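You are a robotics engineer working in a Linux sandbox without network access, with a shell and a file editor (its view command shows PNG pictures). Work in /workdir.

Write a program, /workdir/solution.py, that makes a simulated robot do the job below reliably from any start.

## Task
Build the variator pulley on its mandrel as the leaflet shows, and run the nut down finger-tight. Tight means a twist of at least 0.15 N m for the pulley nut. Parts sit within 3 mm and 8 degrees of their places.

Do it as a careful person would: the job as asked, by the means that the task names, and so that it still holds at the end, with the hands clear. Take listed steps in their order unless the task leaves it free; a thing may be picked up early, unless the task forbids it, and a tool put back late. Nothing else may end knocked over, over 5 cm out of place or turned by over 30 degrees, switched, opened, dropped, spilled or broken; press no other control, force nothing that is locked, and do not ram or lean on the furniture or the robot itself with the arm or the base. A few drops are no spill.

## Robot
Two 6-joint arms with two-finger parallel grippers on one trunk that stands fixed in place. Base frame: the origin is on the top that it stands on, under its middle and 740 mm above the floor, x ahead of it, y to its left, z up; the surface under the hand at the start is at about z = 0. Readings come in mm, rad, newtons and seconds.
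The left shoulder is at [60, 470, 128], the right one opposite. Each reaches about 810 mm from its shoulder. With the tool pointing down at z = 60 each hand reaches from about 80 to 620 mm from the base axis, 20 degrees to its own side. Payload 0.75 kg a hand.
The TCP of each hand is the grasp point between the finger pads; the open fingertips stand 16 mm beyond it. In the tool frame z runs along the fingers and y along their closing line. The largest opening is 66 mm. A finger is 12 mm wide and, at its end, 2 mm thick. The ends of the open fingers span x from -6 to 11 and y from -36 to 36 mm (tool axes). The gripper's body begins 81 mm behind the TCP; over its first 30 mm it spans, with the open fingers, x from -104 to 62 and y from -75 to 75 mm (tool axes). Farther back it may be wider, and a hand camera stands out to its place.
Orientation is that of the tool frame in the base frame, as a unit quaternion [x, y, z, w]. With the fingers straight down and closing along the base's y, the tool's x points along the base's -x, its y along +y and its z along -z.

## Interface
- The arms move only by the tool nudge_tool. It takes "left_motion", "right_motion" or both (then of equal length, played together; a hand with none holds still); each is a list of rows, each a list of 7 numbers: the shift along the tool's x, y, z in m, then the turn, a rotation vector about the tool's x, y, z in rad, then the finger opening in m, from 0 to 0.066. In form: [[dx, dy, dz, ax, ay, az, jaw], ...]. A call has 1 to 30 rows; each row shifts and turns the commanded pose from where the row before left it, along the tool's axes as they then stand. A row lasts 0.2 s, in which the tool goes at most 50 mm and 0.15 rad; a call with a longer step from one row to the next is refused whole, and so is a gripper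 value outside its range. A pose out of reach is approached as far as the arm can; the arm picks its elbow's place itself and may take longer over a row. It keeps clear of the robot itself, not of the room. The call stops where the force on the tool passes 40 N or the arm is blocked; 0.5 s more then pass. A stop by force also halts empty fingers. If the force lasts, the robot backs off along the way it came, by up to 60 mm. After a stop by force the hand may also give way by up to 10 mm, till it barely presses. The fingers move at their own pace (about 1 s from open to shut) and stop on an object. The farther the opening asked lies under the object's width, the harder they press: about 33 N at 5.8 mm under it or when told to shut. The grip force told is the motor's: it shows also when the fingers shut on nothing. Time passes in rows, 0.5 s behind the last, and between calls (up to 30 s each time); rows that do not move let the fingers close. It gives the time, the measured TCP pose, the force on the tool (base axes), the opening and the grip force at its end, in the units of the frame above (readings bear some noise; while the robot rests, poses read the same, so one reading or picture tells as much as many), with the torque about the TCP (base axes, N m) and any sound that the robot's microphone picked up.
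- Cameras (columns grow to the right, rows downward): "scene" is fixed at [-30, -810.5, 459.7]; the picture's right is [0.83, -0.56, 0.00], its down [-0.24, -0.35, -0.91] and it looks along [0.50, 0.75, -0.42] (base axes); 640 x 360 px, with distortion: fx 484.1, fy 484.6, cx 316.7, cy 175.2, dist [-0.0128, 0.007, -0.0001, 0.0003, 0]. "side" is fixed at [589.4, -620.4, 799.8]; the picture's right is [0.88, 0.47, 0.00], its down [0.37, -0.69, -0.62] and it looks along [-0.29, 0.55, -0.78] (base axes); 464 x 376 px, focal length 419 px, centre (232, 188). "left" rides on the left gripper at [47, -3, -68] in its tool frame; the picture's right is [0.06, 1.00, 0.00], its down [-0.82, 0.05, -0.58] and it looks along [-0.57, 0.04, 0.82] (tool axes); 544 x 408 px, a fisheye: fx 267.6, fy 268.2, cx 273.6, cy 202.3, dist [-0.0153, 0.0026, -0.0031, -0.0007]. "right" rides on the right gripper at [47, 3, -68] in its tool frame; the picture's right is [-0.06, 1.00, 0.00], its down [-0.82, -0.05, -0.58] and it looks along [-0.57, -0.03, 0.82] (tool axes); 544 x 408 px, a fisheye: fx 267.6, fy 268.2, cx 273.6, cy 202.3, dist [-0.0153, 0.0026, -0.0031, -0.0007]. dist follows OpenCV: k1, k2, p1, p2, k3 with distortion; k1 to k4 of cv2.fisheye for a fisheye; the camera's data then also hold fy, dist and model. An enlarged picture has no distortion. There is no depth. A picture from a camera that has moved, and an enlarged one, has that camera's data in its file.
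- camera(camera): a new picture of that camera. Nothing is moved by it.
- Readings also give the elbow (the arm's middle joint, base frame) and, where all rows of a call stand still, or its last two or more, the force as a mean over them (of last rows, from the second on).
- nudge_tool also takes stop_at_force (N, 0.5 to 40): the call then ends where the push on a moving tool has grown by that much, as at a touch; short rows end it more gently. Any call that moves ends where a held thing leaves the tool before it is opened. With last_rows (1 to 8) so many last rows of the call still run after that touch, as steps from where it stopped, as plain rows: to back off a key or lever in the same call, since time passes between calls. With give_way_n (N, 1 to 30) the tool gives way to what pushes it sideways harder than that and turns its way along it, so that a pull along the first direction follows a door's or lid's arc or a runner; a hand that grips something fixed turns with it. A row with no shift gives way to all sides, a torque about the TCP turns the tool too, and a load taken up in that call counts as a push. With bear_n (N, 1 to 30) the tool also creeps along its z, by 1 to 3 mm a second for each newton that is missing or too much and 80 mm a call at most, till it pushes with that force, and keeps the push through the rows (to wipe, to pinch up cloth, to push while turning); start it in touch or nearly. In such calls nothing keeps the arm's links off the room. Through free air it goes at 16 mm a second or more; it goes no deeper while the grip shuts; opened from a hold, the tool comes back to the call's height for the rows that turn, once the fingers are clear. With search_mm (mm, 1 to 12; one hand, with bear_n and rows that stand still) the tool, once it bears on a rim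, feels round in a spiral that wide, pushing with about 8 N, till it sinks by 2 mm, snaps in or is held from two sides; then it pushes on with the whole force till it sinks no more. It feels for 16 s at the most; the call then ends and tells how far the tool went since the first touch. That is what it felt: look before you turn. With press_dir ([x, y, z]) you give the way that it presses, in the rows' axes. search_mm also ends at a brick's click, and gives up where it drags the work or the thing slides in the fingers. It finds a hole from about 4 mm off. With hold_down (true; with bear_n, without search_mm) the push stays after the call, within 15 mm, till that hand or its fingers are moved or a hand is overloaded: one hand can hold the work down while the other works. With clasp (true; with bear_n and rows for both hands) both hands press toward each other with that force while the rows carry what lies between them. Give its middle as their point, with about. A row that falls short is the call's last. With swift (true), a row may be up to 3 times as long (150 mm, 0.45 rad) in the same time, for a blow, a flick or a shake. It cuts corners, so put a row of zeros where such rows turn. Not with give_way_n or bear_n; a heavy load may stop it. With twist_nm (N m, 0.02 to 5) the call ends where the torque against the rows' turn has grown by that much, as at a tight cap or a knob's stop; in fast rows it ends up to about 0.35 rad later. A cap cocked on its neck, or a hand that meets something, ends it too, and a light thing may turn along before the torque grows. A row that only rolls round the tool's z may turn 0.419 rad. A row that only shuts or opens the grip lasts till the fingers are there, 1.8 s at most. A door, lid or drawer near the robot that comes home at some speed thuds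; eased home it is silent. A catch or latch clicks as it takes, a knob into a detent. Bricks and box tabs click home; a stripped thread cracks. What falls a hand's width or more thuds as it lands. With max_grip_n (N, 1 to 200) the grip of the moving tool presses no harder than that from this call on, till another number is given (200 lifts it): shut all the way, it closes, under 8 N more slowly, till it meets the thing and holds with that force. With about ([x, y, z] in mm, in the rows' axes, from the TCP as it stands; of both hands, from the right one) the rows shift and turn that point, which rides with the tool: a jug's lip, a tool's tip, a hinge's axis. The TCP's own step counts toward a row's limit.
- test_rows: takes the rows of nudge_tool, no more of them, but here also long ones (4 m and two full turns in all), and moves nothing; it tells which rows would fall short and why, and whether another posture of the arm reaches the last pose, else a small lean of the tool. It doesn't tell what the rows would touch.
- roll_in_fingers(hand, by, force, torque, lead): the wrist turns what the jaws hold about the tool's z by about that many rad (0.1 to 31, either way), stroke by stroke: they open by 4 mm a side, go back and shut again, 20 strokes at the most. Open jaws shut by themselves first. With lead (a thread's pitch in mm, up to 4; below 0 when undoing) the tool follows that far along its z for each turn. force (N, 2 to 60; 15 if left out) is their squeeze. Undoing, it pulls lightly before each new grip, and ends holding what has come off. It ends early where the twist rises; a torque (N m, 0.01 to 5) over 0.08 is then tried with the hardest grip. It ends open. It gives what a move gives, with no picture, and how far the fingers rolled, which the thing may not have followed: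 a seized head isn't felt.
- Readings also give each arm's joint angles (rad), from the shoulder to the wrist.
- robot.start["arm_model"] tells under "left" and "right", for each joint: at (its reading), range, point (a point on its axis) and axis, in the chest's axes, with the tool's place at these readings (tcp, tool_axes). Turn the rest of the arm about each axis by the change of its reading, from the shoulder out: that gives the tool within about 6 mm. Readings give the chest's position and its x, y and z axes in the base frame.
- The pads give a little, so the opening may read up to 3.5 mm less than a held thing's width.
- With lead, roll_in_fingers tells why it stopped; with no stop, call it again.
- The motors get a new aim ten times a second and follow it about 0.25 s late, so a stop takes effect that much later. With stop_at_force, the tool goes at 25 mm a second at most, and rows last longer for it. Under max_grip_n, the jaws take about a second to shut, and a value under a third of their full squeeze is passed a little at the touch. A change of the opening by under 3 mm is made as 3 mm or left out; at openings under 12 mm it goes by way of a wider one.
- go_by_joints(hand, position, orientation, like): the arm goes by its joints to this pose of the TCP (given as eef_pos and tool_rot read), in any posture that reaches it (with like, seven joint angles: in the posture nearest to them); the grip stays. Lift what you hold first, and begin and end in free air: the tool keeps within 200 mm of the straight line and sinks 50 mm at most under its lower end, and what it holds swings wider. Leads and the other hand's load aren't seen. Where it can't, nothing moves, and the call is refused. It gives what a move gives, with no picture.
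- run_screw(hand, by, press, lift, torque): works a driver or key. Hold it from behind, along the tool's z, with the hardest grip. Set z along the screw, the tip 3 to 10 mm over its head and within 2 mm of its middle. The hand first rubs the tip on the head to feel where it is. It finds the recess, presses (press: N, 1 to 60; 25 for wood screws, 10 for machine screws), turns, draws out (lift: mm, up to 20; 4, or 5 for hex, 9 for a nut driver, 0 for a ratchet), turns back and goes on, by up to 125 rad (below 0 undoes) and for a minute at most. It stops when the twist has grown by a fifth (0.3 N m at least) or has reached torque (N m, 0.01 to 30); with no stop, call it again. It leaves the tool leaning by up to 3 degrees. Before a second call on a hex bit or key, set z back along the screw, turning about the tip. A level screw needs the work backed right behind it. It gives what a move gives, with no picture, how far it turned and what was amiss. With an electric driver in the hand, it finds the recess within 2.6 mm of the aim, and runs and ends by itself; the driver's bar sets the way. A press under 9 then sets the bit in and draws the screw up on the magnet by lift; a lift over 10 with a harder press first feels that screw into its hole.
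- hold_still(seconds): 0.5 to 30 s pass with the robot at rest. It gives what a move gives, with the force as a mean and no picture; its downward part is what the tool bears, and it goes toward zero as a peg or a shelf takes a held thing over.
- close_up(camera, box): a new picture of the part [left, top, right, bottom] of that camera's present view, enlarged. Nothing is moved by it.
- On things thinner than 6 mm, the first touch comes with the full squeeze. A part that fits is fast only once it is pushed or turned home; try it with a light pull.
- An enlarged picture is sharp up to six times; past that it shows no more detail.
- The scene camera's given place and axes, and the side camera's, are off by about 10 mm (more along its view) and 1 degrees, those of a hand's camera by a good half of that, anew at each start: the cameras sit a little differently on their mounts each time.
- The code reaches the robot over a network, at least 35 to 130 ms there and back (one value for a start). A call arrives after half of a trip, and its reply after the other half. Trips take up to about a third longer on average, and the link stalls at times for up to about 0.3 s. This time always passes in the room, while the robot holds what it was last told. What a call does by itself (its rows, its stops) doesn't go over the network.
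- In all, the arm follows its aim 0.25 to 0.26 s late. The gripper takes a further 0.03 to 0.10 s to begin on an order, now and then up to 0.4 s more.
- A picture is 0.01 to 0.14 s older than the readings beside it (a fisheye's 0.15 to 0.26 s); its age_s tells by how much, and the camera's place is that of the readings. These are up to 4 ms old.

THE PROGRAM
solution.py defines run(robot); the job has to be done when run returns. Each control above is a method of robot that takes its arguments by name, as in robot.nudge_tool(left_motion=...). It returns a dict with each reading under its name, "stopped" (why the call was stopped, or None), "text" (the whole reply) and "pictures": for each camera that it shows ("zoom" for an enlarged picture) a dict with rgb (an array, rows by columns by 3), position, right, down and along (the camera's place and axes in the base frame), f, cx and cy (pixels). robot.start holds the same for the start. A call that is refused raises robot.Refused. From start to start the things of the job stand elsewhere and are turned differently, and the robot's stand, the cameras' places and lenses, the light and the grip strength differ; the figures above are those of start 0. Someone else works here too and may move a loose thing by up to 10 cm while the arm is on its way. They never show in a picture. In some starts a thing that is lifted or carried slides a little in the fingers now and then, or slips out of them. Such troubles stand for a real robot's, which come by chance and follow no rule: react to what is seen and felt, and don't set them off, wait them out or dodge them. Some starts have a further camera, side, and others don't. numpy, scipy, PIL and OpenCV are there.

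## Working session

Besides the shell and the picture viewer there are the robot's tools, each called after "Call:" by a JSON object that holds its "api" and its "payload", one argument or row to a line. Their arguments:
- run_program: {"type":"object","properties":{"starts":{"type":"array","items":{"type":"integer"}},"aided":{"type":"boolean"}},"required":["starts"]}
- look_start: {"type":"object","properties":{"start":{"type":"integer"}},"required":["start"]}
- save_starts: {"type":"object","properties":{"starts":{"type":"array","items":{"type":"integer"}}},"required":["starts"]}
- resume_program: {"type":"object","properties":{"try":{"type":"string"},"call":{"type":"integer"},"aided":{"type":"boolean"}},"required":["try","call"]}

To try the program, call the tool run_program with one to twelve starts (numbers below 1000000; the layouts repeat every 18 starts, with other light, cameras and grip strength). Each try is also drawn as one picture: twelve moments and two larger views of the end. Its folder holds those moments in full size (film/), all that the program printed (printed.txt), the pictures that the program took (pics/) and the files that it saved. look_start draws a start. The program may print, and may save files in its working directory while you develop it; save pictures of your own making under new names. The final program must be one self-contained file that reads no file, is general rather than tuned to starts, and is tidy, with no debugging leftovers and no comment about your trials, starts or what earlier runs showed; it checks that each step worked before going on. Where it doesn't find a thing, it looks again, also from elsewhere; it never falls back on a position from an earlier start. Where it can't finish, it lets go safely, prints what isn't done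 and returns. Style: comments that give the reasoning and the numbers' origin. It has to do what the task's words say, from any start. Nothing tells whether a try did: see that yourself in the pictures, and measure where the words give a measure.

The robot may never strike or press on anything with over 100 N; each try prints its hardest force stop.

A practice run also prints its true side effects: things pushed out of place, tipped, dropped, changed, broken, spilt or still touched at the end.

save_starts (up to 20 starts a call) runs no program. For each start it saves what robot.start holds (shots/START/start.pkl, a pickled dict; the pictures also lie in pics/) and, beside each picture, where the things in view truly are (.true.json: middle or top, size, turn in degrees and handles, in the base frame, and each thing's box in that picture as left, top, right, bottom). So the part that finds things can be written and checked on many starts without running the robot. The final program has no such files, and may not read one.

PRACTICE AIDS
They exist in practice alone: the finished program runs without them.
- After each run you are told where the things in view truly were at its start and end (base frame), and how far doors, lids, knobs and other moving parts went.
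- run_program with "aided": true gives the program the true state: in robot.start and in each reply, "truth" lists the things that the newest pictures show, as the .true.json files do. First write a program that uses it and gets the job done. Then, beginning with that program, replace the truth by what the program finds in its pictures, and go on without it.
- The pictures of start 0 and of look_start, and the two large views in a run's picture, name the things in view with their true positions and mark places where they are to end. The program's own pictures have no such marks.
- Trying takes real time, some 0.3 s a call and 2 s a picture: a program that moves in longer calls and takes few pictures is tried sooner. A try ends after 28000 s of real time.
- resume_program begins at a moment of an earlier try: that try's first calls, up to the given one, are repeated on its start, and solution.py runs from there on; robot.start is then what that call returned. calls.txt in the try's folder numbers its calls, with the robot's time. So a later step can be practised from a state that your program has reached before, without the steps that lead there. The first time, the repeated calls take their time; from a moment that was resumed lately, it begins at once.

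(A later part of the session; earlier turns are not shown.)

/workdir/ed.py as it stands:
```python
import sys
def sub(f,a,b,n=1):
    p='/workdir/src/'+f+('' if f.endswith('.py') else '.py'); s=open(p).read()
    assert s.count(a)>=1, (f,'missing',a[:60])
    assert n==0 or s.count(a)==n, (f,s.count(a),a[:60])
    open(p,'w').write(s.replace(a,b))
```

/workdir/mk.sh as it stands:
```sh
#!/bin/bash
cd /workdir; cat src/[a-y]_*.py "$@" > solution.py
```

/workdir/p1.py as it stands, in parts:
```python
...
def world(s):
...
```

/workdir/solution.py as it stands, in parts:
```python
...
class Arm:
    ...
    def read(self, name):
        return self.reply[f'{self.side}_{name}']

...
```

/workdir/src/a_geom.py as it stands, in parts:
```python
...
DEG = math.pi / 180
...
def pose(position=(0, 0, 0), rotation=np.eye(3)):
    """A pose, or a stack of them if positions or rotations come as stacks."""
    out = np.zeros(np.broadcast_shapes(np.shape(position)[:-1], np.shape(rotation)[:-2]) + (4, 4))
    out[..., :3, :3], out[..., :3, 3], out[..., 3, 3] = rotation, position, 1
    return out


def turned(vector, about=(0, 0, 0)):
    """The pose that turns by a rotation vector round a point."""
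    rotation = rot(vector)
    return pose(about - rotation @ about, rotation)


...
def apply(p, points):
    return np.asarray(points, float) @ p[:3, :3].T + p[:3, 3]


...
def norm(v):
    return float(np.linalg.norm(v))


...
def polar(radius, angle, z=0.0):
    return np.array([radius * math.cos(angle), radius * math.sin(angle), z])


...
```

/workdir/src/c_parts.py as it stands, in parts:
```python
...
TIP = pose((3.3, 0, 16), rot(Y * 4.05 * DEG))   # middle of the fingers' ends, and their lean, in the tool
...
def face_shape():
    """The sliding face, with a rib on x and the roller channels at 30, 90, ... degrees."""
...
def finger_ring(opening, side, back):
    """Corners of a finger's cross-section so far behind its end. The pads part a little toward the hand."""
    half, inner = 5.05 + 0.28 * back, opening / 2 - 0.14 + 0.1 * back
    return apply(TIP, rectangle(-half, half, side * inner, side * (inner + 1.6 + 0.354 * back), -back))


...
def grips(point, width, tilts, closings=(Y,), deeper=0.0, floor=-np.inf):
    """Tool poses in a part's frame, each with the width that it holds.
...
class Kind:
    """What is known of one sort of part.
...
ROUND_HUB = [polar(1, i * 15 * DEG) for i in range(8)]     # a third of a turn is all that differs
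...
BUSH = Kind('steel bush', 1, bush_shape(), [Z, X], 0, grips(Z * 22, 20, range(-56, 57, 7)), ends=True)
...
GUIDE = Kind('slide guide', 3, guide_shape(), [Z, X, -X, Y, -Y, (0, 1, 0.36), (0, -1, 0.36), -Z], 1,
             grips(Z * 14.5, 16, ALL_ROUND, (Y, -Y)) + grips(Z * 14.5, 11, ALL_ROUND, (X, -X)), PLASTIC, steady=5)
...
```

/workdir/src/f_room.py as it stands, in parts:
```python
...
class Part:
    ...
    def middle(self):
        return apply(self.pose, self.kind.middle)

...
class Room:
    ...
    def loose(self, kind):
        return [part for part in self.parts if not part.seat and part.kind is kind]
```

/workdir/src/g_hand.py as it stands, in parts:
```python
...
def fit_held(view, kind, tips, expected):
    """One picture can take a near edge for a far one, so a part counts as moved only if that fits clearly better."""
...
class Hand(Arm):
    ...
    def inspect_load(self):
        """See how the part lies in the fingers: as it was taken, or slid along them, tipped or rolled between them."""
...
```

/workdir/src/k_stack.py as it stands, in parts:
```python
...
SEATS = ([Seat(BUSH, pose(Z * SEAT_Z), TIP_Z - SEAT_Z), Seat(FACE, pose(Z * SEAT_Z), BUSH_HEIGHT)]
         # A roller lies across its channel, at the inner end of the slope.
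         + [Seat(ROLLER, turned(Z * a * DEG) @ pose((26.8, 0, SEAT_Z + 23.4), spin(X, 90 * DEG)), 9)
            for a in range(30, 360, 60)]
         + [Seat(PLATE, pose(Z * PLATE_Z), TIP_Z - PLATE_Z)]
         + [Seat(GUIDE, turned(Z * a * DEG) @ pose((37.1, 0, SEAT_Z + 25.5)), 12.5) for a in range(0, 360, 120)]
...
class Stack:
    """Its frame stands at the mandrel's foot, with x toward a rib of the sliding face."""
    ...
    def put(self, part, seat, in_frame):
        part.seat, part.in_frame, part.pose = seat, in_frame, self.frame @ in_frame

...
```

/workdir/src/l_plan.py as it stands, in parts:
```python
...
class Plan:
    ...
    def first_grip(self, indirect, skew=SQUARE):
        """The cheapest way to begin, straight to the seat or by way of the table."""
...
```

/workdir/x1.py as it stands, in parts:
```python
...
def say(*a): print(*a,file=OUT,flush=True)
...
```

```bash
cd /workdir && cat src/a_geom.py src/d_kin.py src/e_arm.py src/f_room.py
```

```text
import collections
import contextlib
import functools
import itertools
import math

import cv2
import numpy as np
from scipy.optimize import least_squares
from scipy.spatial.transform import Rotation

DEG = math.pi / 180
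X, Y, Z = np.eye(3)
inv = np.linalg.inv


# --------------------------------------------------------------------------
# Poses are 4x4 matrices; lengths are in mm.
# --------------------------------------------------------------------------

def rot(vector):
    return cv2.Rodrigues(np.asarray(vector, float))[0]


def rotvec(matrix):
    m = matrix
    sine = np.array([m[2, 1] - m[1, 2], m[0, 2] - m[2, 0], m[1, 0] - m[0, 1]]) / 2
    cosine, size = (m[0, 0] + m[1, 1] + m[2, 2] - 1) / 2, math.sqrt(sine @ sine)
    if cosine < -0.99:
        return Rotation.from_matrix(m[:3, :3]).as_rotvec()
    return sine * (math.atan2(size, cosine) / size if size > 1e-12 else 1.0)


def spin(axis, angles):
    """Rotation matrices round one axis by an angle or an array of them."""
    x, y, z = axis
    cross = np.array([[0, -z, y], [z, 0, -x], [-y, x, 0]])
    angles = np.asarray(angles)[..., None, None]
    return np.eye(3) + np.sin(angles) * cross + (1 - np.cos(angles)) * (cross @ cross)


def pose(position=(0, 0, 0), rotation=np.eye(3)):
    """A pose, or a stack of them if positions or rotations come as stacks."""
    out = np.zeros(np.broadcast_shapes(np.shape(position)[:-1], np.shape(rotation)[:-2]) + (4, 4))
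    out[..., :3, :3], out[..., :3, 3], out[..., 3, 3] = rotation, position, 1
    return out


def turned(vector, about=(0, 0, 0)):
    """The pose that turns by a rotation vector round a point."""
    rotation = rot(vector)
    return pose(about - rotation @ about, rotation)


def upright(position, yaw=0.0):
    return pose(position, spin(Z, yaw))


def raised(p, height):
    return pose(Z * height) @ p


def apply(p, points):
    return np.asarray(points, float) @ p[:3, :3].T + p[:3, 3]


def unit(v):
    v = np.asarray(v, float)
    return v / (np.linalg.norm(v, axis=-1, keepdims=True) + 1e-12)


def norm(v):
    return float(np.linalg.norm(v))


def wrap(angle, period=2 * math.pi):
    return (angle + period / 2) % period - period / 2


def heading(v):
    return math.atan2(v[1], v[0])


def polar(radius, angle, z=0.0):
    return np.array([radius * math.cos(angle), radius * math.sin(angle), z])


def angle_between(a, b):
    return math.acos(np.clip(unit(a) @ unit(b), -1, 1))


def swing(a, b):
    """Rotation vector of the shortest turn from direction a to direction b."""
    return unit(np.cross(a, b)) * angle_between(a, b)


def difference(a, b):
    """Shift and turn, in the outer axes, that lead from pose b to pose a."""
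    return np.r_[a[:3, 3] - b[:3, 3], rotvec(a[:3, :3] @ b[:3, :3].T)]


def displaced(p, step):
    return pose(p[:3, 3] + step[:3], rot(step[3:]) @ p[:3, :3])


# --------------------------------------------------------------------------
# Shapes: triangles that hide things, and edges that show in a picture.
# --------------------------------------------------------------------------

NOTHING = np.zeros((0, 3, 3))


class Shape:
    def __init__(self):
        self.triangles = NOTHING
        self.points = np.zeros((0, 3))
        self.tangents = np.zeros((0, 3))
        self.cylinders = []

    def line(self, a, b, step=1.0):
        a, b = np.asarray(a, float), np.asarray(b, float)
        count = max(1, round(norm(b - a) / step))
        share = (np.arange(count)[:, None] + 0.5) / count
        return self._edge(a + share * (b - a), np.tile(unit(b - a), (count, 1)))

    def outline(self, corners, step=1.0):
        for a, b in zip(corners, np.roll(corners, -1, axis=0)):
            self.line(a, b, step)
        return self

    def circle(self, radius, z, step=1.0, start=0.0, end=2 * math.pi):
        count = max(3, round((end - start) * radius / step))
        a = start + (end - start) * (np.arange(count) + 0.5) / count
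        return self._edge(np.c_[radius * np.cos(a), radius * np.sin(a), np.full(count, z)],
                          np.c_[-np.sin(a), np.cos(a), np.zeros(count)])

    def flanks(self, radius, low, high, step=1.0):
        """The two outline edges of a cylinder round z; they depend on the view."""
        self.cylinders.append((radius, np.arange(low + step / 2, high, step)))
        return self

    def lathe(self, profile, sides=24):
        """Surface of revolution round z through the (radius, z) points."""
        a = np.arange(sides) * 2 * math.pi / sides
        rings = [np.c_[r * np.cos(a), r * np.sin(a), np.full(sides, z)] for r, z in profile]
        for lower, upper in zip(rings, rings[1:]):
            self._band(lower, upper)
        return self

    def block(self, lower, upper):
        """Solid between two convex polygons with matching corners."""
        lower, upper = np.asarray(lower, float), np.asarray(upper, float)
        self._band(lower, upper)
        for cap in (lower, upper):
            self._faces([cap[[0, i, i + 1]] for i in range(1, len(cap) - 1)])
        return self

    def box(self, low, high):
        (x0, y0, z0), (x1, y1, z1) = low, high
        return self.block(rectangle(x0, x1, y0, y1, z0), rectangle(x0, x1, y0, y1, z1))

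    def add(self, other, placement, edges=True):
        self._faces(apply(placement, other.triangles))
        if not edges:
            return self
        if placement[2, 2] > 0.999 and norm(placement[:2, 3]) < 0.5:
            self.cylinders += [(radius, heights + placement[2, 3]) for radius, heights in other.cylinders]
        return self._edge(apply(placement, other.points), other.tangents @ placement[:3, :3].T)

    def samples(self, eye):
        """Edge points and their directions for an eye given in the shape's own frame."""
        points, tangents = [self.points], [self.tangents]
        reach = math.hypot(eye[0], eye[1])
        for radius, heights in self.cylinders:
            if reach > 1.5 * radius:
                for side in (-1, 1):
                    foot = polar(radius, heading(eye) + side * math.acos(radius / reach))
                    points.append(foot + heights[:, None] * Z)
                    tangents.append(np.tile(Z, (len(heights), 1)))
        return np.vstack(points), np.vstack(tangents)

    def _edge(self, points, tangents):
        self.points = np.vstack([self.points, points])
        self.tangents = np.vstack([self.tangents, tangents])
        return self

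    def _faces(self, triangles):
        self.triangles = np.concatenate([self.triangles, np.reshape(triangles, (-1, 3, 3))])

    def _band(self, lower, upper):
        lower_next, upper_next = np.roll(lower, -1, axis=0), np.roll(upper, -1, axis=0)
        self._faces(np.stack([lower, lower_next, upper_next], axis=1))
        self._faces(np.stack([lower, upper_next, upper], axis=1))


def rectangle(x0, x1, y0, y1, z):
    return np.array([[x0, y0, z], [x1, y0, z], [x1, y1, z], [x0, y1, z]], float)


def hexagon(radius, z):
    return np.array([polar(radius, i * 60 * DEG, z) for i in range(6)])


def first_hit(eye, rays, triangles):
    """Distance along each unit ray to the nearest triangle (inf where there is none)."""
    if not len(triangles) or not len(rays):
        return np.full(len(rays), np.inf)
    a, b, c = np.moveaxis(triangles - eye, 1, 0)
    walls = [np.cross(a, b), np.cross(b, c), np.cross(c, a)]
    volume = np.einsum('ij,ij->i', a, walls[1])
    u, v, w = (np.float32(rays) @ np.float32(wall.T * np.sign(volume)) for wall in walls)
    ray, face = np.nonzero((u > 0) & (v > 0) & (w > 0))
    out = np.full(len(rays), np.inf)
    np.minimum.at(out, ray, np.abs(volume[face]) / (u[ray, face] + v[ray, face] + w[ray, face]))
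    return out


# --------------------------------------------------------------------------
# The arm's geometry: a two-link arm on a turntable, with a ball wrist.
# --------------------------------------------------------------------------

BASE, SHOULDER, ELBOW, FOREARM, WRIST, ROLL = range(6)
MOVING = [0, 1, 3, 4, 5, 6]               # the readings list seven joints; the third is fixed
LEAST_BEND = 0.36   # rad; a straighter elbow's friction reads as a force near the robot's 40 N stop
BASE_LIMIT = 1.338  # rad; turned farther, the robot finds that the arm would meet its body
ELBOW_LIMIT = 595   # in y; a wall runs along the table's left end, an arm's width beyond that
LIMIT_MARGIN = np.array([0.012, 0.1, 0.1, 0.2, 0.1, 0.2])


class Chain:
    """Kinematics of one arm. Angles count the same way for both; the left one's readings are mirrored."""

    def __init__(self, start, side):
        model = start['arm_model'][side]
        points = np.array(model['point'])[MOVING]
        mirror = np.sign(model['axis'][0][2])
        self.signs = np.array([mirror, 1, 1, mirror, 1, mirror])
        self.limits = np.array(model['range'])[MOVING]
        self.limits[BASE] = -BASE_LIMIT, BASE_LIMIT
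        self.limits[WRIST, 0] = 0       # a straight wrist can't follow sideways steps
        self.offsets = np.zeros(6)      # true joint angles less their readings
        self.shoulder = points[SHOULDER] + start['chest position']
        base, shoulder = (np.array(model['at'])[MOVING] * self.signs)[:2]
        self.upper = (spin(Z, base) @ spin(Y, shoulder)).T @ (points[ELBOW] - points[SHOULDER]) * (1, 0, 1)
        self.straight = math.atan2(self.upper[0], self.upper[2])    # the elbow's angle when it is straight
        self.lower = norm(points[WRIST] - points[ELBOW])
        self.hand = norm(model['tcp'] - points[WRIST])

    def links(self, q):
        """The tool's pose, and a point on each joint's axis and that axis."""
        table = spin(Z, q[BASE])
        elbow = self.shoulder + table @ spin(Y, q[SHOULDER]) @ self.upper
        forearm = table @ spin(Y, q[SHOULDER] + q[ELBOW]) @ spin(Z, q[FOREARM])
        wrist = elbow + self.lower * forearm[:, 2]
        tool = forearm @ spin(Y, q[WRIST]) @ spin(Z, q[ROLL])
        return (pose(wrist + self.hand * tool[:, 2], tool),
                np.array([self.shoulder, self.shoulder, elbow, wrist, wrist, wrist]),
                np.array([Z, table[:, 1], table[:, 1], forearm[:, 2], forearm[:, 1], tool[:, 2]]))

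    def forward(self, q):
        return self.links(q)[0]

    def jacobian(self, q):
        tool, points, axes = self.links(q)
        return tool, np.vstack([np.cross(axes, tool[:3, 3] - points).T, axes.T])

    def inverse(self, tools):
        """Joint angles with the elbow up, for a pose or a stack of them; nan where out of reach."""
        x, y, z = np.moveaxis(tools[..., :3, 3] - self.hand * tools[..., :3, 2] - self.shoulder, -1, 0)
        upper = norm(self.upper)
        cosine = (x * x + y * y + z * z - upper ** 2 - self.lower ** 2) / (2 * upper * self.lower)
        base, bend = np.arctan2(y, x), np.arccos(np.where(abs(cosine) <= 1, cosine, np.nan))
        shoulder = (np.arctan2(np.hypot(x, y), z) - self.straight
                    - np.arctan2(self.lower * np.sin(bend), upper + self.lower * np.cos(bend)))
        elbow = bend + self.straight
        m = spin(Y, -shoulder - elbow) @ spin(Z, -base) @ tools[..., :3, :3]
        return np.stack([base, shoulder, elbow, np.arctan2(m[..., 1, 2], m[..., 0, 2]),
                         np.arccos(np.clip(m[..., 2, 2], -1, 1)), np.arctan2(m[..., 2, 1], -m[..., 2, 0])], axis=-1)

    def reaching(self, tool):
        """Joint angles that put the TCP there, leaning the tool outward if the arm is too short otherwise."""
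        upper = norm(self.upper)
        longest = math.sqrt(upper ** 2 + self.lower ** 2 + 2 * upper * self.lower * math.cos(LEAST_BEND))
        out = tool[:3, 3] - self.shoulder
        cosine = (out @ out + self.hand ** 2 - longest ** 2) / (2 * norm(out) * self.hand)
        lean = angle_between(tool[:3, 2], out) - math.acos(np.clip(cosine, -1, 1))
        if lean > 0:
            tool = turned(unit(np.cross(tool[:3, 2], out)) * lean, tool[:3, 3]) @ tool
        return self.inverse(tool)

    def allows(self, q, margins=1):
        read, room = q - self.offsets, margins * LIMIT_MARGIN
        elbow = self.shoulder[1] + self.upper[2] * np.sin(q[..., SHOULDER]) * np.sin(q[..., BASE])
        return (np.all((read > self.limits[:, 0] + room) & (read < self.limits[:, 1] - room), axis=-1)
                & (elbow < ELBOW_LIMIT - 10 * margins))

    def strain(self, tools):
        """How awkward poses are: 0 for an easy one with the fingers straight down, inf if out of reach."""
        q = self.inverse(tools)
        bend = q[..., ELBOW] - self.straight
        lean = np.arccos(np.clip(-tools[..., 2, 2], -1, 1))
        strain = (lean / (30 * DEG)) ** 2 + (np.maximum(0.9 - bend, 0) / 0.3) ** 2 + (q[..., ROLL] / 3) ** 4
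        return np.where(self.allows(q, 2.2) & (bend > LEAST_BEND + 0.08), strain, np.inf)


# --------------------------------------------------------------------------
# Driving an arm whose joints stick. A joint comes to rest at the edge of a
# friction band behind its aim, so the aim is put that far ahead of it.
# --------------------------------------------------------------------------

BAND_MIDDLE = np.array([0, -20.5, -7, 0, -2, 0]) / 1000     # rad, as the joints show it in slow ramps
BAND_HALF = np.array([2.8, 14.5, 7, 1.5, 3, 2.5]) / 1000
BAND_REACH = 500    # mm out to the wrist at which the shoulder has that band; it grows with the weight's lever
STANDS_STILL = np.array([0.4, 0.4, 1, 1.5, 0.8, 2]) / 1000  # smaller steps are not worth asking for
ROW_SHIFT, ROW_TURN = 45.0, 0.147                          # just inside the limits of one row
FULL_OPENING = 66.0


class Arm:
    def __init__(self, robot, side):
        self.robot, self.side, self.chain = robot, side, Chain(robot.start, side)
        self.trim = np.zeros(6)         # what the friction model has been missing lately
        self.edge = np.array([1.0, -1, 1, 1, 1, 1])
        self.take(robot.start)
        self.opening = FULL_OPENING
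        self.resynchronise()

    def read(self, name):
        return self.reply[f'{self.side}_{name}']

    def take(self, reply):
        self.reply = reply
        self.stated = pose(self.read('eef_pos'), Rotation.from_quat(self.read('tool_rot')).as_matrix())
        # The angles read to about 0.4 mrad and the position to 0.1 mm; together they are finer.
        angles = np.array(self.read('joint angles'))[MOVING] * self.chain.signs
        tool, jacobian = self.chain.jacobian(angles)
        lever = jacobian[:3] / 0.1
        self.angles = angles + np.linalg.solve(lever.T @ lever + np.eye(6) / 0.0004 ** 2,
                                               lever.T @ (self.stated[:3, 3] - tool[:3, 3]) / 0.1)

    @property
    def q(self):
        return self.angles + self.chain.offsets

    @property
    def tool(self):
        return self.chain.forward(self.q)

    def resynchronise(self):
        """Rows are steps from a commanded pose that is never told, so command a known one."""
        self.command, self.aim = self.stated, self.angles
        with contextlib.suppress(self.robot.Refused):
            self.take(self.robot.go_by_joints(hand=self.side, position=self.read('eef_pos'),
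                                              orientation=self.read('tool_rot'), like=self.read('joint angles')))

    def send(self, aims, **options):
        """Command these joint angles one after another. Tells whether the arm was left to do so."""
        rows = []
        for aim in aims:
            step = difference(self.chain.forward(aim), self.command)
            count = max(1, math.ceil(norm(step[:3]) / ROW_SHIFT), math.ceil(norm(step[3:]) / ROW_TURN))
            for between in np.linspace(self.aim, aim, count + 1)[1:]:
                command = self.chain.forward(between)
                row, self.command = inv(self.command) @ command, command
                rows.append(np.r_[row[:3, 3] / 1000, rotvec(row), self.opening / 1000].tolist())
            self.aim = aim
        for first in range(0, len(rows), 30):
            self.take(self.robot.nudge_tool(**{f'{self.side}_motion': rows[first:first + 30]}, **options))
            if self.reply['stopped']:
                self.command, self.aim = self.stated, self.angles
                return False
            if any('out of reach' in key for key in self.reply):
                say('  REACH', self.aim, [(key, value) for key, value in self.reply.items() if 'out of reach' in key])  # DBG
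                self.resynchronise()
                return False
        return True

    def follow(self, path, rest=0, learn=True, start=None, **options):
        """Take the true joint angles along a path, then stand still for so many rows."""
        aims, aim, anchor = [], self.aim, self.q if start is None else start
        asked = np.zeros(6, bool)
        for q in path:
            moves = np.abs(q - anchor) > STANDS_STILL
            self.edge = np.where(moves, np.sign(q - anchor), self.edge)
            anchor, asked = np.where(moves, q, anchor), asked | moves
            lead = BAND_MIDDLE + self.edge * BAND_HALF
            lead[SHOULDER] *= norm((self.chain.links(q)[1][WRIST] - self.chain.shoulder)[:2]) / BAND_REACH
            aim = np.where(moves, q - self.chain.offsets + lead + self.trim, aim)
            aim[BASE] = np.clip(aim[BASE], *self.chain.limits[BASE])
            aims.append(aim)
        before, aim_before = self.angles, self.aim  # DBG
        done = self.send(aims + [aim] * rest, **options)
        ARMLOG.append((self.side, before, aim_before, np.array(aims), np.array(path) - self.chain.offsets, self.angles, done, learn, rest, self.read('contact_force'), getattr(self, 'load', None) and self.load.kind.name, self.edge, self.trim))  # DBG
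        if done and learn:
            self.trim = np.clip(self.trim + 0.6 * asked * (anchor - self.q), -0.03, 0.03)
        return done


# --------------------------------------------------------------------------
# What stands where, and where a hand fits between it.
# --------------------------------------------------------------------------

CORNER, EXTENT = np.array([-250, -700]), (1100, 1400)    # the mapped piece of table, one cell a mm
TIGHT, ROOMY, PASSING = 1, 4, 14    # mm round the fingers: least, liked, and on the move
BODY_MARGIN = 10                    # more beside the gripper's body, whose shape is known less well; half of it below


class Setback(Exception):
    """A step didn't work, but another look or another way may."""


class Part:
    def __init__(self, kind, placement):
        self.kind, self.pose = kind, placement
        self.seat = self.in_frame = None        # once it is built in: where, and its pose in the stack's frame

    @property
    def middle(self):
        return apply(self.pose, self.kind.middle)

    @property
    def triangles(self):
        return apply(self.pose, self.kind.shape.triangles)


def triangles_of(parts):
    return np.concatenate([NOTHING] + [part.triangles for part in parts])


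def cells_of(points):
    cells = np.clip(np.int32(points[..., :2] - CORNER + 0.5), 0, np.subtract(EXTENT, 1))
    return cells[..., 0], cells[..., 1]


def box_points(low, high, step):
    """Points over the surface of a box."""
    axes = [np.linspace(a, b, math.ceil((b - a) / step) + 1) for a, b in zip(low, high)]
    points = np.array(list(itertools.product(*axes)))
    return points[np.any((points == low) | (points == high), axis=1)]


# The gripper's rail, its motor housing, the camera and the wrist, in the tool's frame.
BODY = np.vstack([box_points((-35, -75, -130), (35, 75, -81), 25), box_points((-108, -30, -150), (-55, 30, -88), 25),
                  box_points((35, -18, -110), (62, 18, -62), 25), box_points((-50, -50, -250), (50, 50, -130), 34)])


@functools.cache
def finger_points(opening):
    points = []
    for side, back in itertools.product((-1, 1), (0, 3, 6, 10, 15, 21, 28, 38, 50, 65, 80)):
        ring = finger_ring(opening, side, back)
        points.append(Shape().outline(ring, 2.5 + back / 5).points)
        points.append(ring)
    return np.vstack(points)


def stand_triangles(chains):
    """The robot's own feet: a pole that leans back, and a plate with a turret under each arm."""
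    shape = Shape().lathe([(46, 0), (46, 42), (0, 42)]).lathe([(28, 42), (28, 600), (0, 600)])
    shape.box((-250, -24, 0), (0, 24, 600))
    for chain in chains:
        foot = Shape().lathe([(122, 0), (122, 20), (0, 20)]).lathe([(72, 20), (72, 170), (0, 170)])
        shape.add(foot.box((-230, -60, 0), (0, 60, 70)), pose(chain.shoulder * (1, 1, 0)))
    return shape.triangles


class Heights:
    """How high things reach over each spot. What is clear at one height is clear above it too."""

    def __init__(self, ground, triangles):
        painted = np.zeros(EXTENT, np.float32)
        tops = triangles[..., 2].max(axis=1)
        corners = np.int32(np.round((triangles[..., :2] - CORNER)[..., ::-1] * 16))
        for i in np.argsort(tops):
            cv2.fillConvexPoly(painted, corners[i], float(tops[i]), shift=4)
        self.maps = {0: np.maximum(painted, ground)}

    def under(self, points, margin=0):
        if margin not in self.maps:
            corner = round(0.55 * margin - 0.1)       # a square and a diamond make an octagon
            square = cv2.dilate(self.maps[0], np.ones((2 * (margin - corner) + 1,) * 2))
            self.maps[margin] = cv2.dilate(square, cv2.getStructuringElement(cv2.MORPH_CROSS, (3, 3)),
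                                           iterations=corner)
        return self.maps[margin][cells_of(points)]

    def overlap(self, tools, points, margin):
        """For each of a stack of poses, how much it has to rise for points that ride on it to keep their distance."""
        placed = np.float32(points) @ np.float32(tools[:, :3, :3]).swapaxes(1, 2) + np.float32(tools[:, None, :3, 3])
        return np.max(self.under(placed, margin) + margin - 1 - placed[..., 2], axis=1)

    def hand_overlap(self, tools, opening, margin, leeway=0):
        return np.maximum(self.overlap(tools, finger_points(round(opening)), margin),
                          self.overlap(tools, BODY, max(margin, ROOMY) + BODY_MARGIN) - BODY_MARGIN / 2 - leeway)


class Room:
    def __init__(self, chains):
        self.stand = stand_triangles(chains)
        self.ground = np.zeros(EXTENT, np.float32)     # the trays, the mandrel's base and the walls
        self.mandrel = self.leaflet = None
        self.parts = []

    def add_tray(self, placement):
        """The bar's ends stand out under a washer that lies on it. They count as higher, so as not to be gripped."""
        shape = Shape().add(TRAY.shape, np.eye(4))
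        for side in (-1, 1):
            shape.box((side * 13, BAR_Y - 5, 0), (side * 21, BAR_Y + 5, 26))
        self.ground = Heights(self.ground, apply(placement, shape.triangles)).maps[0]

    def things(self, without=None):
        return [thing for thing in [self.mandrel, self.leaflet] + self.parts if thing and thing is not without]

    def heights(self, without=None):
        return Heights(self.ground, np.concatenate([self.stand, triangles_of(self.things(without))]))

    def ground_at(self, point):
        return float(self.ground[cells_of(point)])

    def built(self, kind=None):
        return [part for part in self.parts if part.seat and kind in (None, part.kind)]

    def loose(self, kind):
        return [part for part in self.parts if not part.seat and part.kind is kind]
```

```bash
cd /workdir && sed -n 83,89p runs/055_start2022/out.txt | cut -c1-200; cat > sl.py <<'E'
import glob,re,numpy as np
for f in sorted(glob.glob('runs/0[3-5]*/out.txt')):
    kind=None;n=0
    for l in open(f):
        if l.startswith('choose'):
            kind=' '.join(l.split()[1:3]);n=0
        m=re.match(r'  hold (\S+) (\S+) \[(.*)\] (\S+)',l)
        if m:
            n+=1
            v=np.array(m.group(3).split(),float)
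            if (np.linalg.norm(v[:3])>3 or np.linalg.norm(v[3:])>9) and float(m.group(1))>0.6 and 'guide' not in kind:
                print(f.split('/')[1],kind,n,m.group(1),np.round(v,1),m.group(4))
        if 'SETBACK' in l and 'stopped' in l: print(f.split('/')[1],kind,n,l.strip()[:110])
E
python sl.py
```

```text
  grip 27.7 33.9 [-0.415 -0.585 -0.169]
   firm 0.79 260  moved 0.79 261
  hold 0.79 260 [-0.502  0.108  0.486 -0.085  0.021 -0.068] 27.7
    [k009]
deliver left True [281.903  89.259  45.042] lean 0
SETBACK the left hand was stopped: stopped in row 6 (left hand): the held thing left the tool; the commanded pose is now the measured one
search sliding face [272.781 111.878 159.349]
030_start6 steel bush 1 0.61 [-1.  -0.7  3.   0.1  0.1 -0.2] 18.9
035_start7 None 0 SETBACK the right hand was stopped: out of reach
035_start7 None 0 SETBACK the right hand was stopped: out of reach
035_start7 None 0 SETBACK the right hand was stopped: out of reach
036_start25 None 0 SETBACK the right hand was stopped: out of reach
036_start25 None 0 SETBACK the right hand was stopped: out of reach
036_start25 None 0 SETBACK the right hand was stopped: out of reach
036_start43 None 0 SETBACK the right hand was stopped: out of reach
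036_start43 None 0 SETBACK the right hand was stopped: out of reach
036_start43 None 0 SETBACK the right hand was stopped: out of reach
036_start61 None 0 SETBACK the right hand was stopped: out of reach
036_start61 None 0 SETBACK the right hand was stopped: out of reach
036_start61 None 0 SETBACK the right hand was stopped: out of reach
036_start7 None 0 SETBACK the right hand was stopped: out of reach
036_start7 None 0 SETBACK the right hand was stopped: out of reach
037_start43 None 0 SETBACK the right hand was stopped: out of reach
037_start7 None 0 SETBACK the right hand was stopped: out of reach
037_start7 None 0 SETBACK the right hand was stopped: out of reach
038_start111 ramp plate 3 0.77 [ 1.8  0.   4.5 -1.   0.4 -1.9] 22.2
038_start111 ramp plate 2 0.78 [ 0.8  0.   3.4 -0.   0.2 -0.1] 22.2
038_start117 washer 1.2 1 0.85 [-3.   0.1  0.6 -0.1 -0.4  0. ] 27.5
042_start25 None 0 SETBACK the right hand was stopped: out of reach
042_start25 None 0 SETBACK the right hand was stopped: out of reach
042_start25 None 0 SETBACK the right hand was stopped: out of reach
042_start25 None 0 SETBACK the right hand was stopped: out of reach
042_start25 None 0 SETBACK the right hand was stopped: out of reach
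042_start25 None 0 SETBACK the right hand was stopped: out of reach
042_start43 None 0 SETBACK the right hand was stopped: out of reach
042_start43 None 0 SETBACK the right hand was stopped: out of reach
042_start43 None 0 SETBACK the right hand was stopped: out of reach
042_start43 None 0 SETBACK the right hand was stopped: out of reach
042_start43 None 0 SETBACK the right hand was stopped: out of reach
042_start43 None 0 SETBACK the right hand was stopped: out of reach
043_start25 None 0 SETBACK the right hand was stopped: out of reach
043_start25 None 0 SETBACK the right hand was stopped: out of reach
043_start25 None 0 SETBACK the right hand was stopped: out of reach
043_start25 None 0 SETBACK the right hand was stopped: out of reach
043_start25 None 0 SETBACK the right hand was stopped: out of reach
043_start25 None 0 SETBACK the right hand was stopped: out of reach
043_start43 None 0 SETBACK the right hand was stopped: out of reach
043_start61 None 0 SETBACK the right hand was stopped: out of reach
044_start25 None 0 SETBACK the right hand was stopped: out of reach
044_start61 None 0 SETBACK the right hand was stopped: out of reach
044_start61 None 0 SETBACK the right hand was stopped: out of reach
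047_start7 None 0 SETBACK the right hand was stopped: out of reach
049_start7 steel bush 0 SETBACK the left hand was stopped: stopped in row 4 (left hand): the held thing left the tool; the commanded p
050_start25 ramp plate 4 0.81 [ 1.7 -0.   1.2  5.9  0.7 -9.1] 22.4
050_start79 ramp plate 5 0.81 [ 0.7 -0.1  3.8  2.6  0.8 -5.8] 22.1
050_start97 ramp plate 4 SETBACK the right hand was stopped: out of reach
051_start126 sliding face 2 0.73 [ 0.5 -0.2  3.6  0.4 -0.3 -0.1] 26.8
051_start131 ramp plate 0 SETBACK the left hand was stopped: stopped in row 4 (left hand): the held thing left the tool; the commanded p
051_start133 ramp plate 4 SETBACK the right hand was stopped: out of reach
052_start139 nut 7.5 2 0.68 [ -0.2   0.2   0.4   8.1  -0.1 -10.1] 19.8
052_start146 roller 4.7 2 0.78 [ 0.4 -0.   3.8  0.1  0.  -0.3] 13.0
052_start152 roller 1.8 1 0.63 [ 1.7 -0.3 -2.6  0.3 -0.   0.3] 12.8
053_start1017 washer 1.2 1 0.82 [-3.7  0.1  0.9 -0.1 -0.4  0. ] 27.6
053_start1018 sliding face 2 0.75 [ 0.2 -0.1  4.6  0.1  0.2 -0.6] 27.3
055_start2022 sliding face 1 SETBACK the left hand was stopped: stopped in row 6 (left hand): the held thing left the tool; the commanded p
055_start2024 roller 2.7 2 0.78 [ 0.4  0.2  4.7 -1.3  0.  -0.9] 12.9
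```

```bash
cd /workdir && cp -r src old/src_055 && cat > e10.py <<'E'
from ed import sub
sub('c_parts', "tools = [pose(point, turn) @ pose(Z * deeper - TIP[:3, 3]) for turn in turns]",
 "tools = [pose(point, turn) @ pose(-apply(TIP, -Z * deeper)) for turn in turns]")
sub('c_parts', """# The fingers' ends go as deep as they can, since a part may slide in them. On the sliding face
# they open so little that they come to stand on the step round its hub.
""", """# The fingers' ends go as deep as they can, since a part may slide in them.
""")
sub('c_parts', """FACE = Kind('sliding face', 1, face_shape(), [Z], 3,
            grips(Z * 24.5, 28, range(-24, 25, 6), ROUND_HUB, floor=24.2), spare=5)
""", """# The heavy face is built in by the step round its hub, with the fingers in two channels: 6.5 mm down
# in one, a finger leaves 0.7 mm on each side. The short hub serves where the step is out of reach.
BY_STEP = grips(Z * 21.2, 35.2, range(-20, 21, 4), [polar(1, 30 * DEG), Y], deeper=6.5, floor=13.8)
FACE = Kind('sliding face', 1, face_shape(), [Z], 3,
            BY_STEP + grips(Z * 24.5, 28, range(-24, 25, 6), ROUND_HUB, floor=24.2), final=len(BY_STEP), spare=5)
""")
sub('c_parts', "grips(Z * 4.6, 24, range(-30, 31, 6), ROUND_HUB, floor=3.4))", "grips(Z * 3.6, 24, range(-30, 31, 6), ROUND_HUB, floor=3))")
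sub('g_hand', '''    def inspect_load(self):
        """See how the part lies in the fingers: as it was taken, or slid along them, tipped or rolled between them."""''',
'''    def inspect_load(self, either_way=False):
        """See how the part lies in the fingers: as it was taken, or slid along them, tipped or rolled between them."""''')
sub('g_hand', """        fit = fit_held(view, kind, tips, expected)
        hold =""", """        fit = fit_held(view, kind, tips, expected)
        if either_way:      # its front may have been taken for its back, which shows from this near
            other = fit_held(view, kind, tips, expected @ turned(Z * math.pi))
            say('  HALF' if other.support > fit.support + 15 else '  half', round(fit.support), round(other.support))  # DBG
            fit = other if other.support > fit.support + 15 else fit
        hold =""")
sub('n_job', """        hand.failures.pop()
        hand.inspect_load()
        return hand""", """        hand.failures.pop()
        hand.inspect_load(either_way=kind is GUIDE)
        return hand""")
E
python e10.py; cat dev.py | head -40; cat x1.py | head -70; ls p*.py; sed -n 1,50p p4.py; cat u1.py
```

```text
import glob,json,pickle,os
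for _f in sorted(glob.glob('/workdir/src/[a-y]_*.py')): exec(compile(open(_f).read(),_f,'exec'))
from PIL import Image
np.set_printoptions(precision=2,suppress=True,linewidth=200)
def pic(f):
    d=json.load(open(f[:-4]+'.json')); d['rgb']=np.array(Image.open(f).convert('RGB')); return d
def draw(view,items,scale=1,color=(0,255,255),im=None):
    if im is None: im=cv2.resize(view.rgb,None,fx=scale,fy=scale,interpolation=cv2.INTER_CUBIC)
    for shape,T in items:
        hid=np.concatenate([np.zeros((0,3,3))]+[apply(t,s.triangles) for s,t in items if s is not shape])
        p,t=view.edge_samples(shape,T,hid)
        for u in (view.pixels(p)+.5)*scale-.5:
            cv2.circle(im,(int(round(u[0])),int(round(u[1]))),0 if scale<2 else 1,color,-1)
    return im
def tile(ims,cols,out):
    h=max(i.shape[0] for i in ims);w=max(i.shape[1] for i in ims);rows=-(-len(ims)//cols)
    M=np.zeros((rows*h,cols*w,3),np.uint8)
    for k,i in enumerate(ims): M[k//cols*h:k//cols*h+i.shape[0],k%cols*w:k%cols*w+i.shape[1]]=i
    Image.fromarray(M).save(out)
def shapefit(make,par,free,views,poses,reaches,group=None,verbose=True):
    """fit shape parameters + one object pose per group of views"""
    par=dict(par); poses=[p.copy() for p in poses]; group=group or list(range(len(views)))
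    for reach in reaches:
        sh=make(**par); shs=[]
        for k in free:
            shs.append(make(**{**par,k:par[k]+1e-4}))
        n=len(free)+6*len(poses); H=np.eye(n)*1e-3; g=np.zeros(n); rows=[]
        for v,gi in zip(views,group):
            T=poses[gi]; eye=apply(inv(T),v.eye)
            P,Tn=sh.samples(eye); seen=v.sees(apply(T,P),apply(T,sh.triangles))
            P,Tn=P[seen],Tn[seen]; W=apply(T,P)
            px,nr=v.edge_normals(W,Tn@T[:3,:3].T)
            off,st=v.find_edges(px,nr,reach)
            J=np.zeros((len(P),n))
            for j,s2 in enumerate(shs):
                P2=s2.samples(eye)[0]
                if len(P2)!=len(seen): P2=2*sh.samples(eye)[0]-make(**{**par,free[j]:par[free[j]]-1e-4}).samples(eye)[0]
                J[:,j]=np.sum((v.pixels(apply(T,P2[seen]))-px)*nr,1)/1e-4
            for j in range(6):
                d=np.zeros(6);d[j]=1e-4


import pickle,time,sys
np.set_printoptions(precision=3,suppress=True,linewidth=200)
OUT=open('out.txt','w'); KEPT=[0]
def say(*a): print(*a,file=OUT,flush=True)
def keep(name,view,items):
    im=cv2.resize(view.rgb,None,fx=1.5,fy=1.5,interpolation=cv2.INTER_CUBIC); raw=im.copy()
    for k,(shape,T) in enumerate(items):
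        hid=np.concatenate([NOTHING]+[apply(t,s.triangles) for s,t in items if s is not shape])
        for u in (view.pixels(view.edge_samples(shape,T,hid)[0])+.5)*1.5-.5: cv2.circle(im,(int(round(u[0])),int(round(u[1]))),1,[(0,255,255),(255,0,255)][k%2],-1)
    KEPT[0]+=1; cv2.imwrite('k%03d_%s.jpg'%(KEPT[0],name),im[...,::-1]); print('    [k%03d]'%KEPT[0],file=OUT)
DUMPED=[0]
def dump(name,view,stack,part):
    DUMPED[0]+=1
    pickle.dump(dict(jpg=cv2.imencode('.png',view.rgb)[1],lens=view.lens.__dict__,camera=view.camera,table=view.table,blockers=view.blockers,frame=stack.frame,
        members=[(p.kind.name,p.in_frame,p is part) for p in sorted(stack.room.built(),key=lambda p:SEATS.index(p.seat))]),open('d%03d_%s.pkl'%(DUMPED[0],name),'wb'))
ARMLOG=[]
def dump_hold(view,hand,kind,tips,expected):
    DUMPED[0]+=1
    pickle.dump(dict(jpg=cv2.imencode('.png',view.rgb)[1],lens=view.lens.__dict__,camera=view.camera,table=view.table,blockers=view.blockers,kind=kind.name,tips=tips,expected=expected,tool=hand.tool,grip=hand.grip,part=id(hand.load)),open('d%03d_hold.pkl'%DUMPED[0],'wb'))
def dump_look(view,place,kinds,room):
    DUMPED[0]+=1
    pickle.dump(dict(jpg=cv2.imencode('.png',view.rgb)[1],lens=view.lens.__dict__,camera=view.camera,table=view.table,blockers=view.blockers,place=place,kinds=[k.name for k in kinds],things=[(p.kind.name,p.pose) for p in room.things()]),open('d%03d_look.pkl'%DUMPED[0],'wb'))
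p1.py
p2.py
p3.py
p4.py
from p1 import *
import sys
rng=np.random.default_rng(int(sys.argv[1])); ims=[]
for s in map(int,sys.argv[3:]):
    kind={k.name.split()[-1]:k for k in KINDS}[sys.argv[2]]
    hands,room=world(s); stack=Stack(room); i0=[x.kind for x in SEATS].index(kind)
    for seat in SEATS[:i0]: stack.put(room.loose(seat.kind)[0],seat,seat.pose)
    part=room.loose(kind)[0]; room.parts=[p for p in room.parts if p.seat or p is part]
    plan=Plan(hands,room,part,stack.frame@SEATS[i0].pose,SEATS[i0].entry); plan.stops
    clear=cv2.distanceTransform(np.uint8(plan.heights.maps[0]<1),cv2.DIST_L2,5)
    im=cv2.cvtColor(np.uint8(255-np.clip(plan.heights.maps[0],0,100)*1.5-40*(plan.heights.maps[0]>1)),cv2.COLOR_GRAY2RGB); n=collections.Counter()
    while sum(n.values())<260:
        p=np.r_[rng.uniform((-20,-420),(560,420)),0]; c=tuple(np.int32(p[:2]-CORNER))
        if clear[c]<kind.radius or (clear[c]>70 and rng.random()<.75 and p[0]>120): continue
        lying=rng.random()<.3 and len(kind.rests)>1
        part.pose=turned(Z*rng.uniform(0,7),p)@kind.resting(kind.rests[1 if lying else 0],p,7)[0]
        t=0 if plan.first_grip(True).cost<np.inf else 1 if any(plan.first_grip(True,k).cost<np.inf for k in SKEWS) else 2
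        n[t]+=1; cv2.circle(im,c[::-1],7,[(0,170,0),(0,0,255),(255,0,0)][t],2 if lying else -1)
    print(s,n,flush=True); ims.append(cv2.resize(im[150:880,200:1200][::-1,::-1],None,fx=.6,fy=.6,interpolation=cv2.INTER_AREA))
tile(ims,2,'v/p4_%s.png'%sys.argv[1])
exec(open('dev.py').read())
def say(*a): pass
def load(f):
    d=pickle.load(open(f,'rb')); rgb=cv2.imdecode(d['jpg'],1)
    v=View.__new__(View); L=Lens.__new__(Lens); L.__dict__.update(d['lens'])
    pic=dict(rgb=rgb,f=L.focal[0],fy=L.focal[1],cx=L.centre[0]+.5,cy=L.centre[1]+.5,model=L.model,dist=L.dist)
    v=View(pic,d['camera'],d['table']); v.blockers=d['blockers']
    return v,d
if __name__=='__main__':
    G=[]
    for f in sorted(glob.glob('runs/0[345]*/d*_hold.pkl')):
        d=pickle.load(open(f,'rb'))
        if d['kind']=='slide guide': G.append(f)
    print(len(G)); json.dump(G,open('guide_holds.json','w'))
```

```bash
cd /workdir && cat p1.py | head -40; ls runs | grep -c . ; ls runs/05[1-3]*/room.pkl | wc -l
```

```text
from dev import *
import time,sys
NAME={'steel bush':BUSH,'sliding pulley face':FACE,'ramp plate':PLATE,'roller weight':ROLLER,'slide guide':GUIDE,'thick washer':WASHER,'pulley nut':NUT}
class H: pass
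def truth(s):
    T={}
    for f in glob.glob(f'shots/{s}/pics/*.true.json'):
        d=json.load(open(f))
        if isinstance(d,dict): d=d.get('things',d)
        for t in d: T[(t['name'],tuple(t['centre']))]=t
    return list(T.values())
def world(s):
    st=pickle.load(open(f'shots/{s}/start.pkl','rb')); hands=[]
    for side in('left','right'):
        h=H(); h.side=side; h.chain=Chain(st,side); h.failures=[]; h.parked=False; hands.append(h)
    room=Room([h.chain for h in hands]); T=truth(s)
    R=np.array([t['centre'] for t in T if t['name']=='roller weight']); c=np.array([np.median(R[:,0]),R[:,1].mean(),0])
    c=np.round((c-(10,-15,0))/50)*50+(10,-15,0) if s!=0 else np.array([310,-315,0.]); c[0]=(np.round((np.mean(R[:,0])-10)/50))*50+10; m=c+(80,205,0); room.mandrel=Part(MANDREL,upright(m))
    def rect(x0,x1,y0,y1,z): room.ground[int(x0-CORNER[0]):int(x1-CORNER[0]),int(y0-CORNER[1]):int(y1-CORNER[1])]=z
    rect(c[0]-45,c[0]+45,c[1]-78,c[1]+78,8); room.add_tray(upright(m+(27.5,-220,0))); rect(m[0]-65,m[0]+65,m[1]-75,m[1]+75,9.6); rect(620,840,-690,690,600)
    for t in T:
        p=np.array(t['centre'],float); g=p*(1,1,0)+Z*t['foot_top_z'][0]
        if t['name']=='leaflet': room.leaflet=Part(LEAFLET,upright(p*(1,1,0),(t['yaw']+90)*DEG)@pose(-X*96)); continue
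        k=NAME[t['name']]
        if k is ROLLER: P=pose(p,spin(Z,AX)@spin(Y,-90*DEG))
        elif t['tilt'] in(90,180): 
            P=k.resting(-Z if t['tilt']==180 else X,g,7)[0]; P=turned(Z*(t['yaw']+90)*DEG,p)@P
        else: P=upright(g,t['yaw']*DEG)
        room.parts.append(Part(k,P))
    return hands,room
AX=0
if __name__=='__main__':
  for s in map(int,sys.argv[1:]):
    hands,room=world(s); stack=Stack(room); out=[]; t0=time.time(); tm=0
    for seat in SEATS:
        o=seat.kind.name.split()[-1]+':'
        for n in range(5):
            t1=time.time()
            plans=[Plan(hands,room,p,stack.frame@seat.pose,seat.entry) for p in room.loose(seat.kind)]
            G=[p.first_grip(False) for p in plans]
201
34
```

```bash
cd /workdir && cat > f1.py <<'E'
from p1 import *
def say(*a): pass
for s in range(18):
    hands,room=world(s); stack=Stack(room)
    stack.put(room.loose(BUSH)[0],SEATS[0],SEATS[0].pose)
    part=room.loose(FACE)[0]
    t=time.time()
    plan=Plan(hands,room,part,stack.frame@SEATS[1].pose,SEATS[1].entry)
    a=plan.first_grip(False); b=plan.first_grip(True)
    FACE.final=len(FACE.grips); old=Plan(hands,room,part,stack.frame@SEATS[1].pose,SEATS[1].entry).first_grip(False); FACE.final=len(BY_STEP)
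    print(s,part.middle[:2].round(),stack.middle[:2].round(),'direct %.1f %s g%d'%(a.cost,a.hand.side,a.grip),'indirect %.1f %s g%d'%(b.cost,b.hand.side,b.grip),'any %.1f g%d'%(old.cost,old.grip),'%.1fs'%(time.time()-t),flush=True)
for g,w in BY_STEP[:11]:
    out=[]
    for side in (1,):
        r=np.vstack([apply(g,finger_ring(w,side,b)) for b in np.arange(0,14,.1)])
        c=polar(1,120*DEG)
        lo=r[r[:,2]<21.2]@c
        out.append((lo.min().round(1),lo.max().round(1),r[:,2].min().round(1)))
    print(out)
E
OMP_NUM_THREADS=1 python f1.py
```

```text
0 [159.  35.] [ 390. -110.] direct 0.7 right g13 indirect 0.7 right g13 any 0.7 g69 3.2s
1 [213. -48.] [390. -60.] direct 0.1 right g15 indirect 0.1 right g15 any 0.1 g15 1.2s
2 [195. 172.] [390.  40.] direct 0.3 left g3 indirect 0.3 left g3 any 0.3 g3 1.5s
3 [212. 101.] [390. -10.] direct 1.5 right g12 indirect 1.5 right g12 any 1.5 g12 1.5s
4 [226. 158.] [240. -60.] direct 0.7 left g13 indirect 0.7 left g13 any 0.7 g13 0.8s
5 [201. 183.] [340.  40.] direct 0.0 left g16 indirect 0.0 left g16 any 0.0 g16 1.1s
6 [149. 139.] [290.  90.] direct 0.0 left g16 indirect 0.0 left g16 any 0.0 g80 0.6s
7 [208. 309.] [240.  90.] direct 0.0 left g16 indirect 0.0 left g16 any 0.0 g89 0.5s
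8 [231.  80.] [ 290. -110.] direct 0.5 right g3 indirect 0.5 right g3 any 0.5 g3 0.6s
9 [253. 140.] [390.  40.] direct 0.3 left g3 indirect 0.3 left g3 any 0.3 g3 0.9s
10 [211. 287.] [240.  90.] direct 0.0 left g5 indirect 0.0 left g5 any 0.0 g26 0.5s
11 [146. 242.] [390. -60.] direct 8.7 left g21 indirect 4.1 left g44 any 4.7 g31 0.9s
12 [169. 254.] [290.  40.] direct 0.0 left g16 indirect 0.0 left g16 any 0.0 g89 0.5s
13 [124. 134.] [290. -60.] direct 1.5 left g12 indirect 1.5 left g12 any 1.5 g23 0.6s
14 [174. 168.] [390. -60.] direct 8.6 left g21 indirect 4.1 left g53 any 3.9 g22 1.3s
15 [325. 406.] [340.  90.] direct 0.0 left g5 indirect 0.0 left g5 any 0.0 g35 0.5s
16 [187.  54.] [340.  40.] direct 0.0 left g16 indirect 0.0 left g16 any 0.0 g16 0.7s
17 [341. 120.] [290. -60.] direct 1.4 left g12 indirect 1.4 left g12 any 1.4 g12 0.6s
[(np.float64(-6.6), np.float64(7.6), np.float64(13.8))]
[(np.float64(-6.6), np.float64(7.4), np.float64(13.8))]
[(np.float64(-6.7), np.float64(7.2), np.float64(14.1))]
[(np.float64(-6.7), np.float64(7.0), np.float64(14.4))]
[(np.float64(-6.9), np.float64(6.8), np.float64(14.7))]
[(np.float64(-7.0), np.float64(6.7), np.float64(14.4))]
[(np.float64(-7.2), np.float64(6.7), np.float64(14.1))]
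[(np.float64(-7.4), np.float64(6.6), np.float64(13.8))]
[(np.float64(-7.6), np.float64(6.7), np.float64(13.8))]
[(np.float64(-7.8), np.float64(7.0), np.float64(13.8))]
[(np.float64(-8.1), np.float64(7.3), np.float64(13.8))]
```

```bash
cd /workdir && python - <<'E'
from ed import sub
sub('c_parts',"range(-20, 21, 4), [polar(1, 30 * DEG), Y]","range(-20, 13, 4), [polar(1, 30 * DEG), Y]")
E
./mk.sh x1.py && python -c "
import ast;ast.parse(open('solution.py').read())"; python -c "print([(s,s%18) for s in (3006,3009,3017,3020)])"
```

```text
[(3006, 0), (3009, 3), (3017, 11), (3020, 14)]
```

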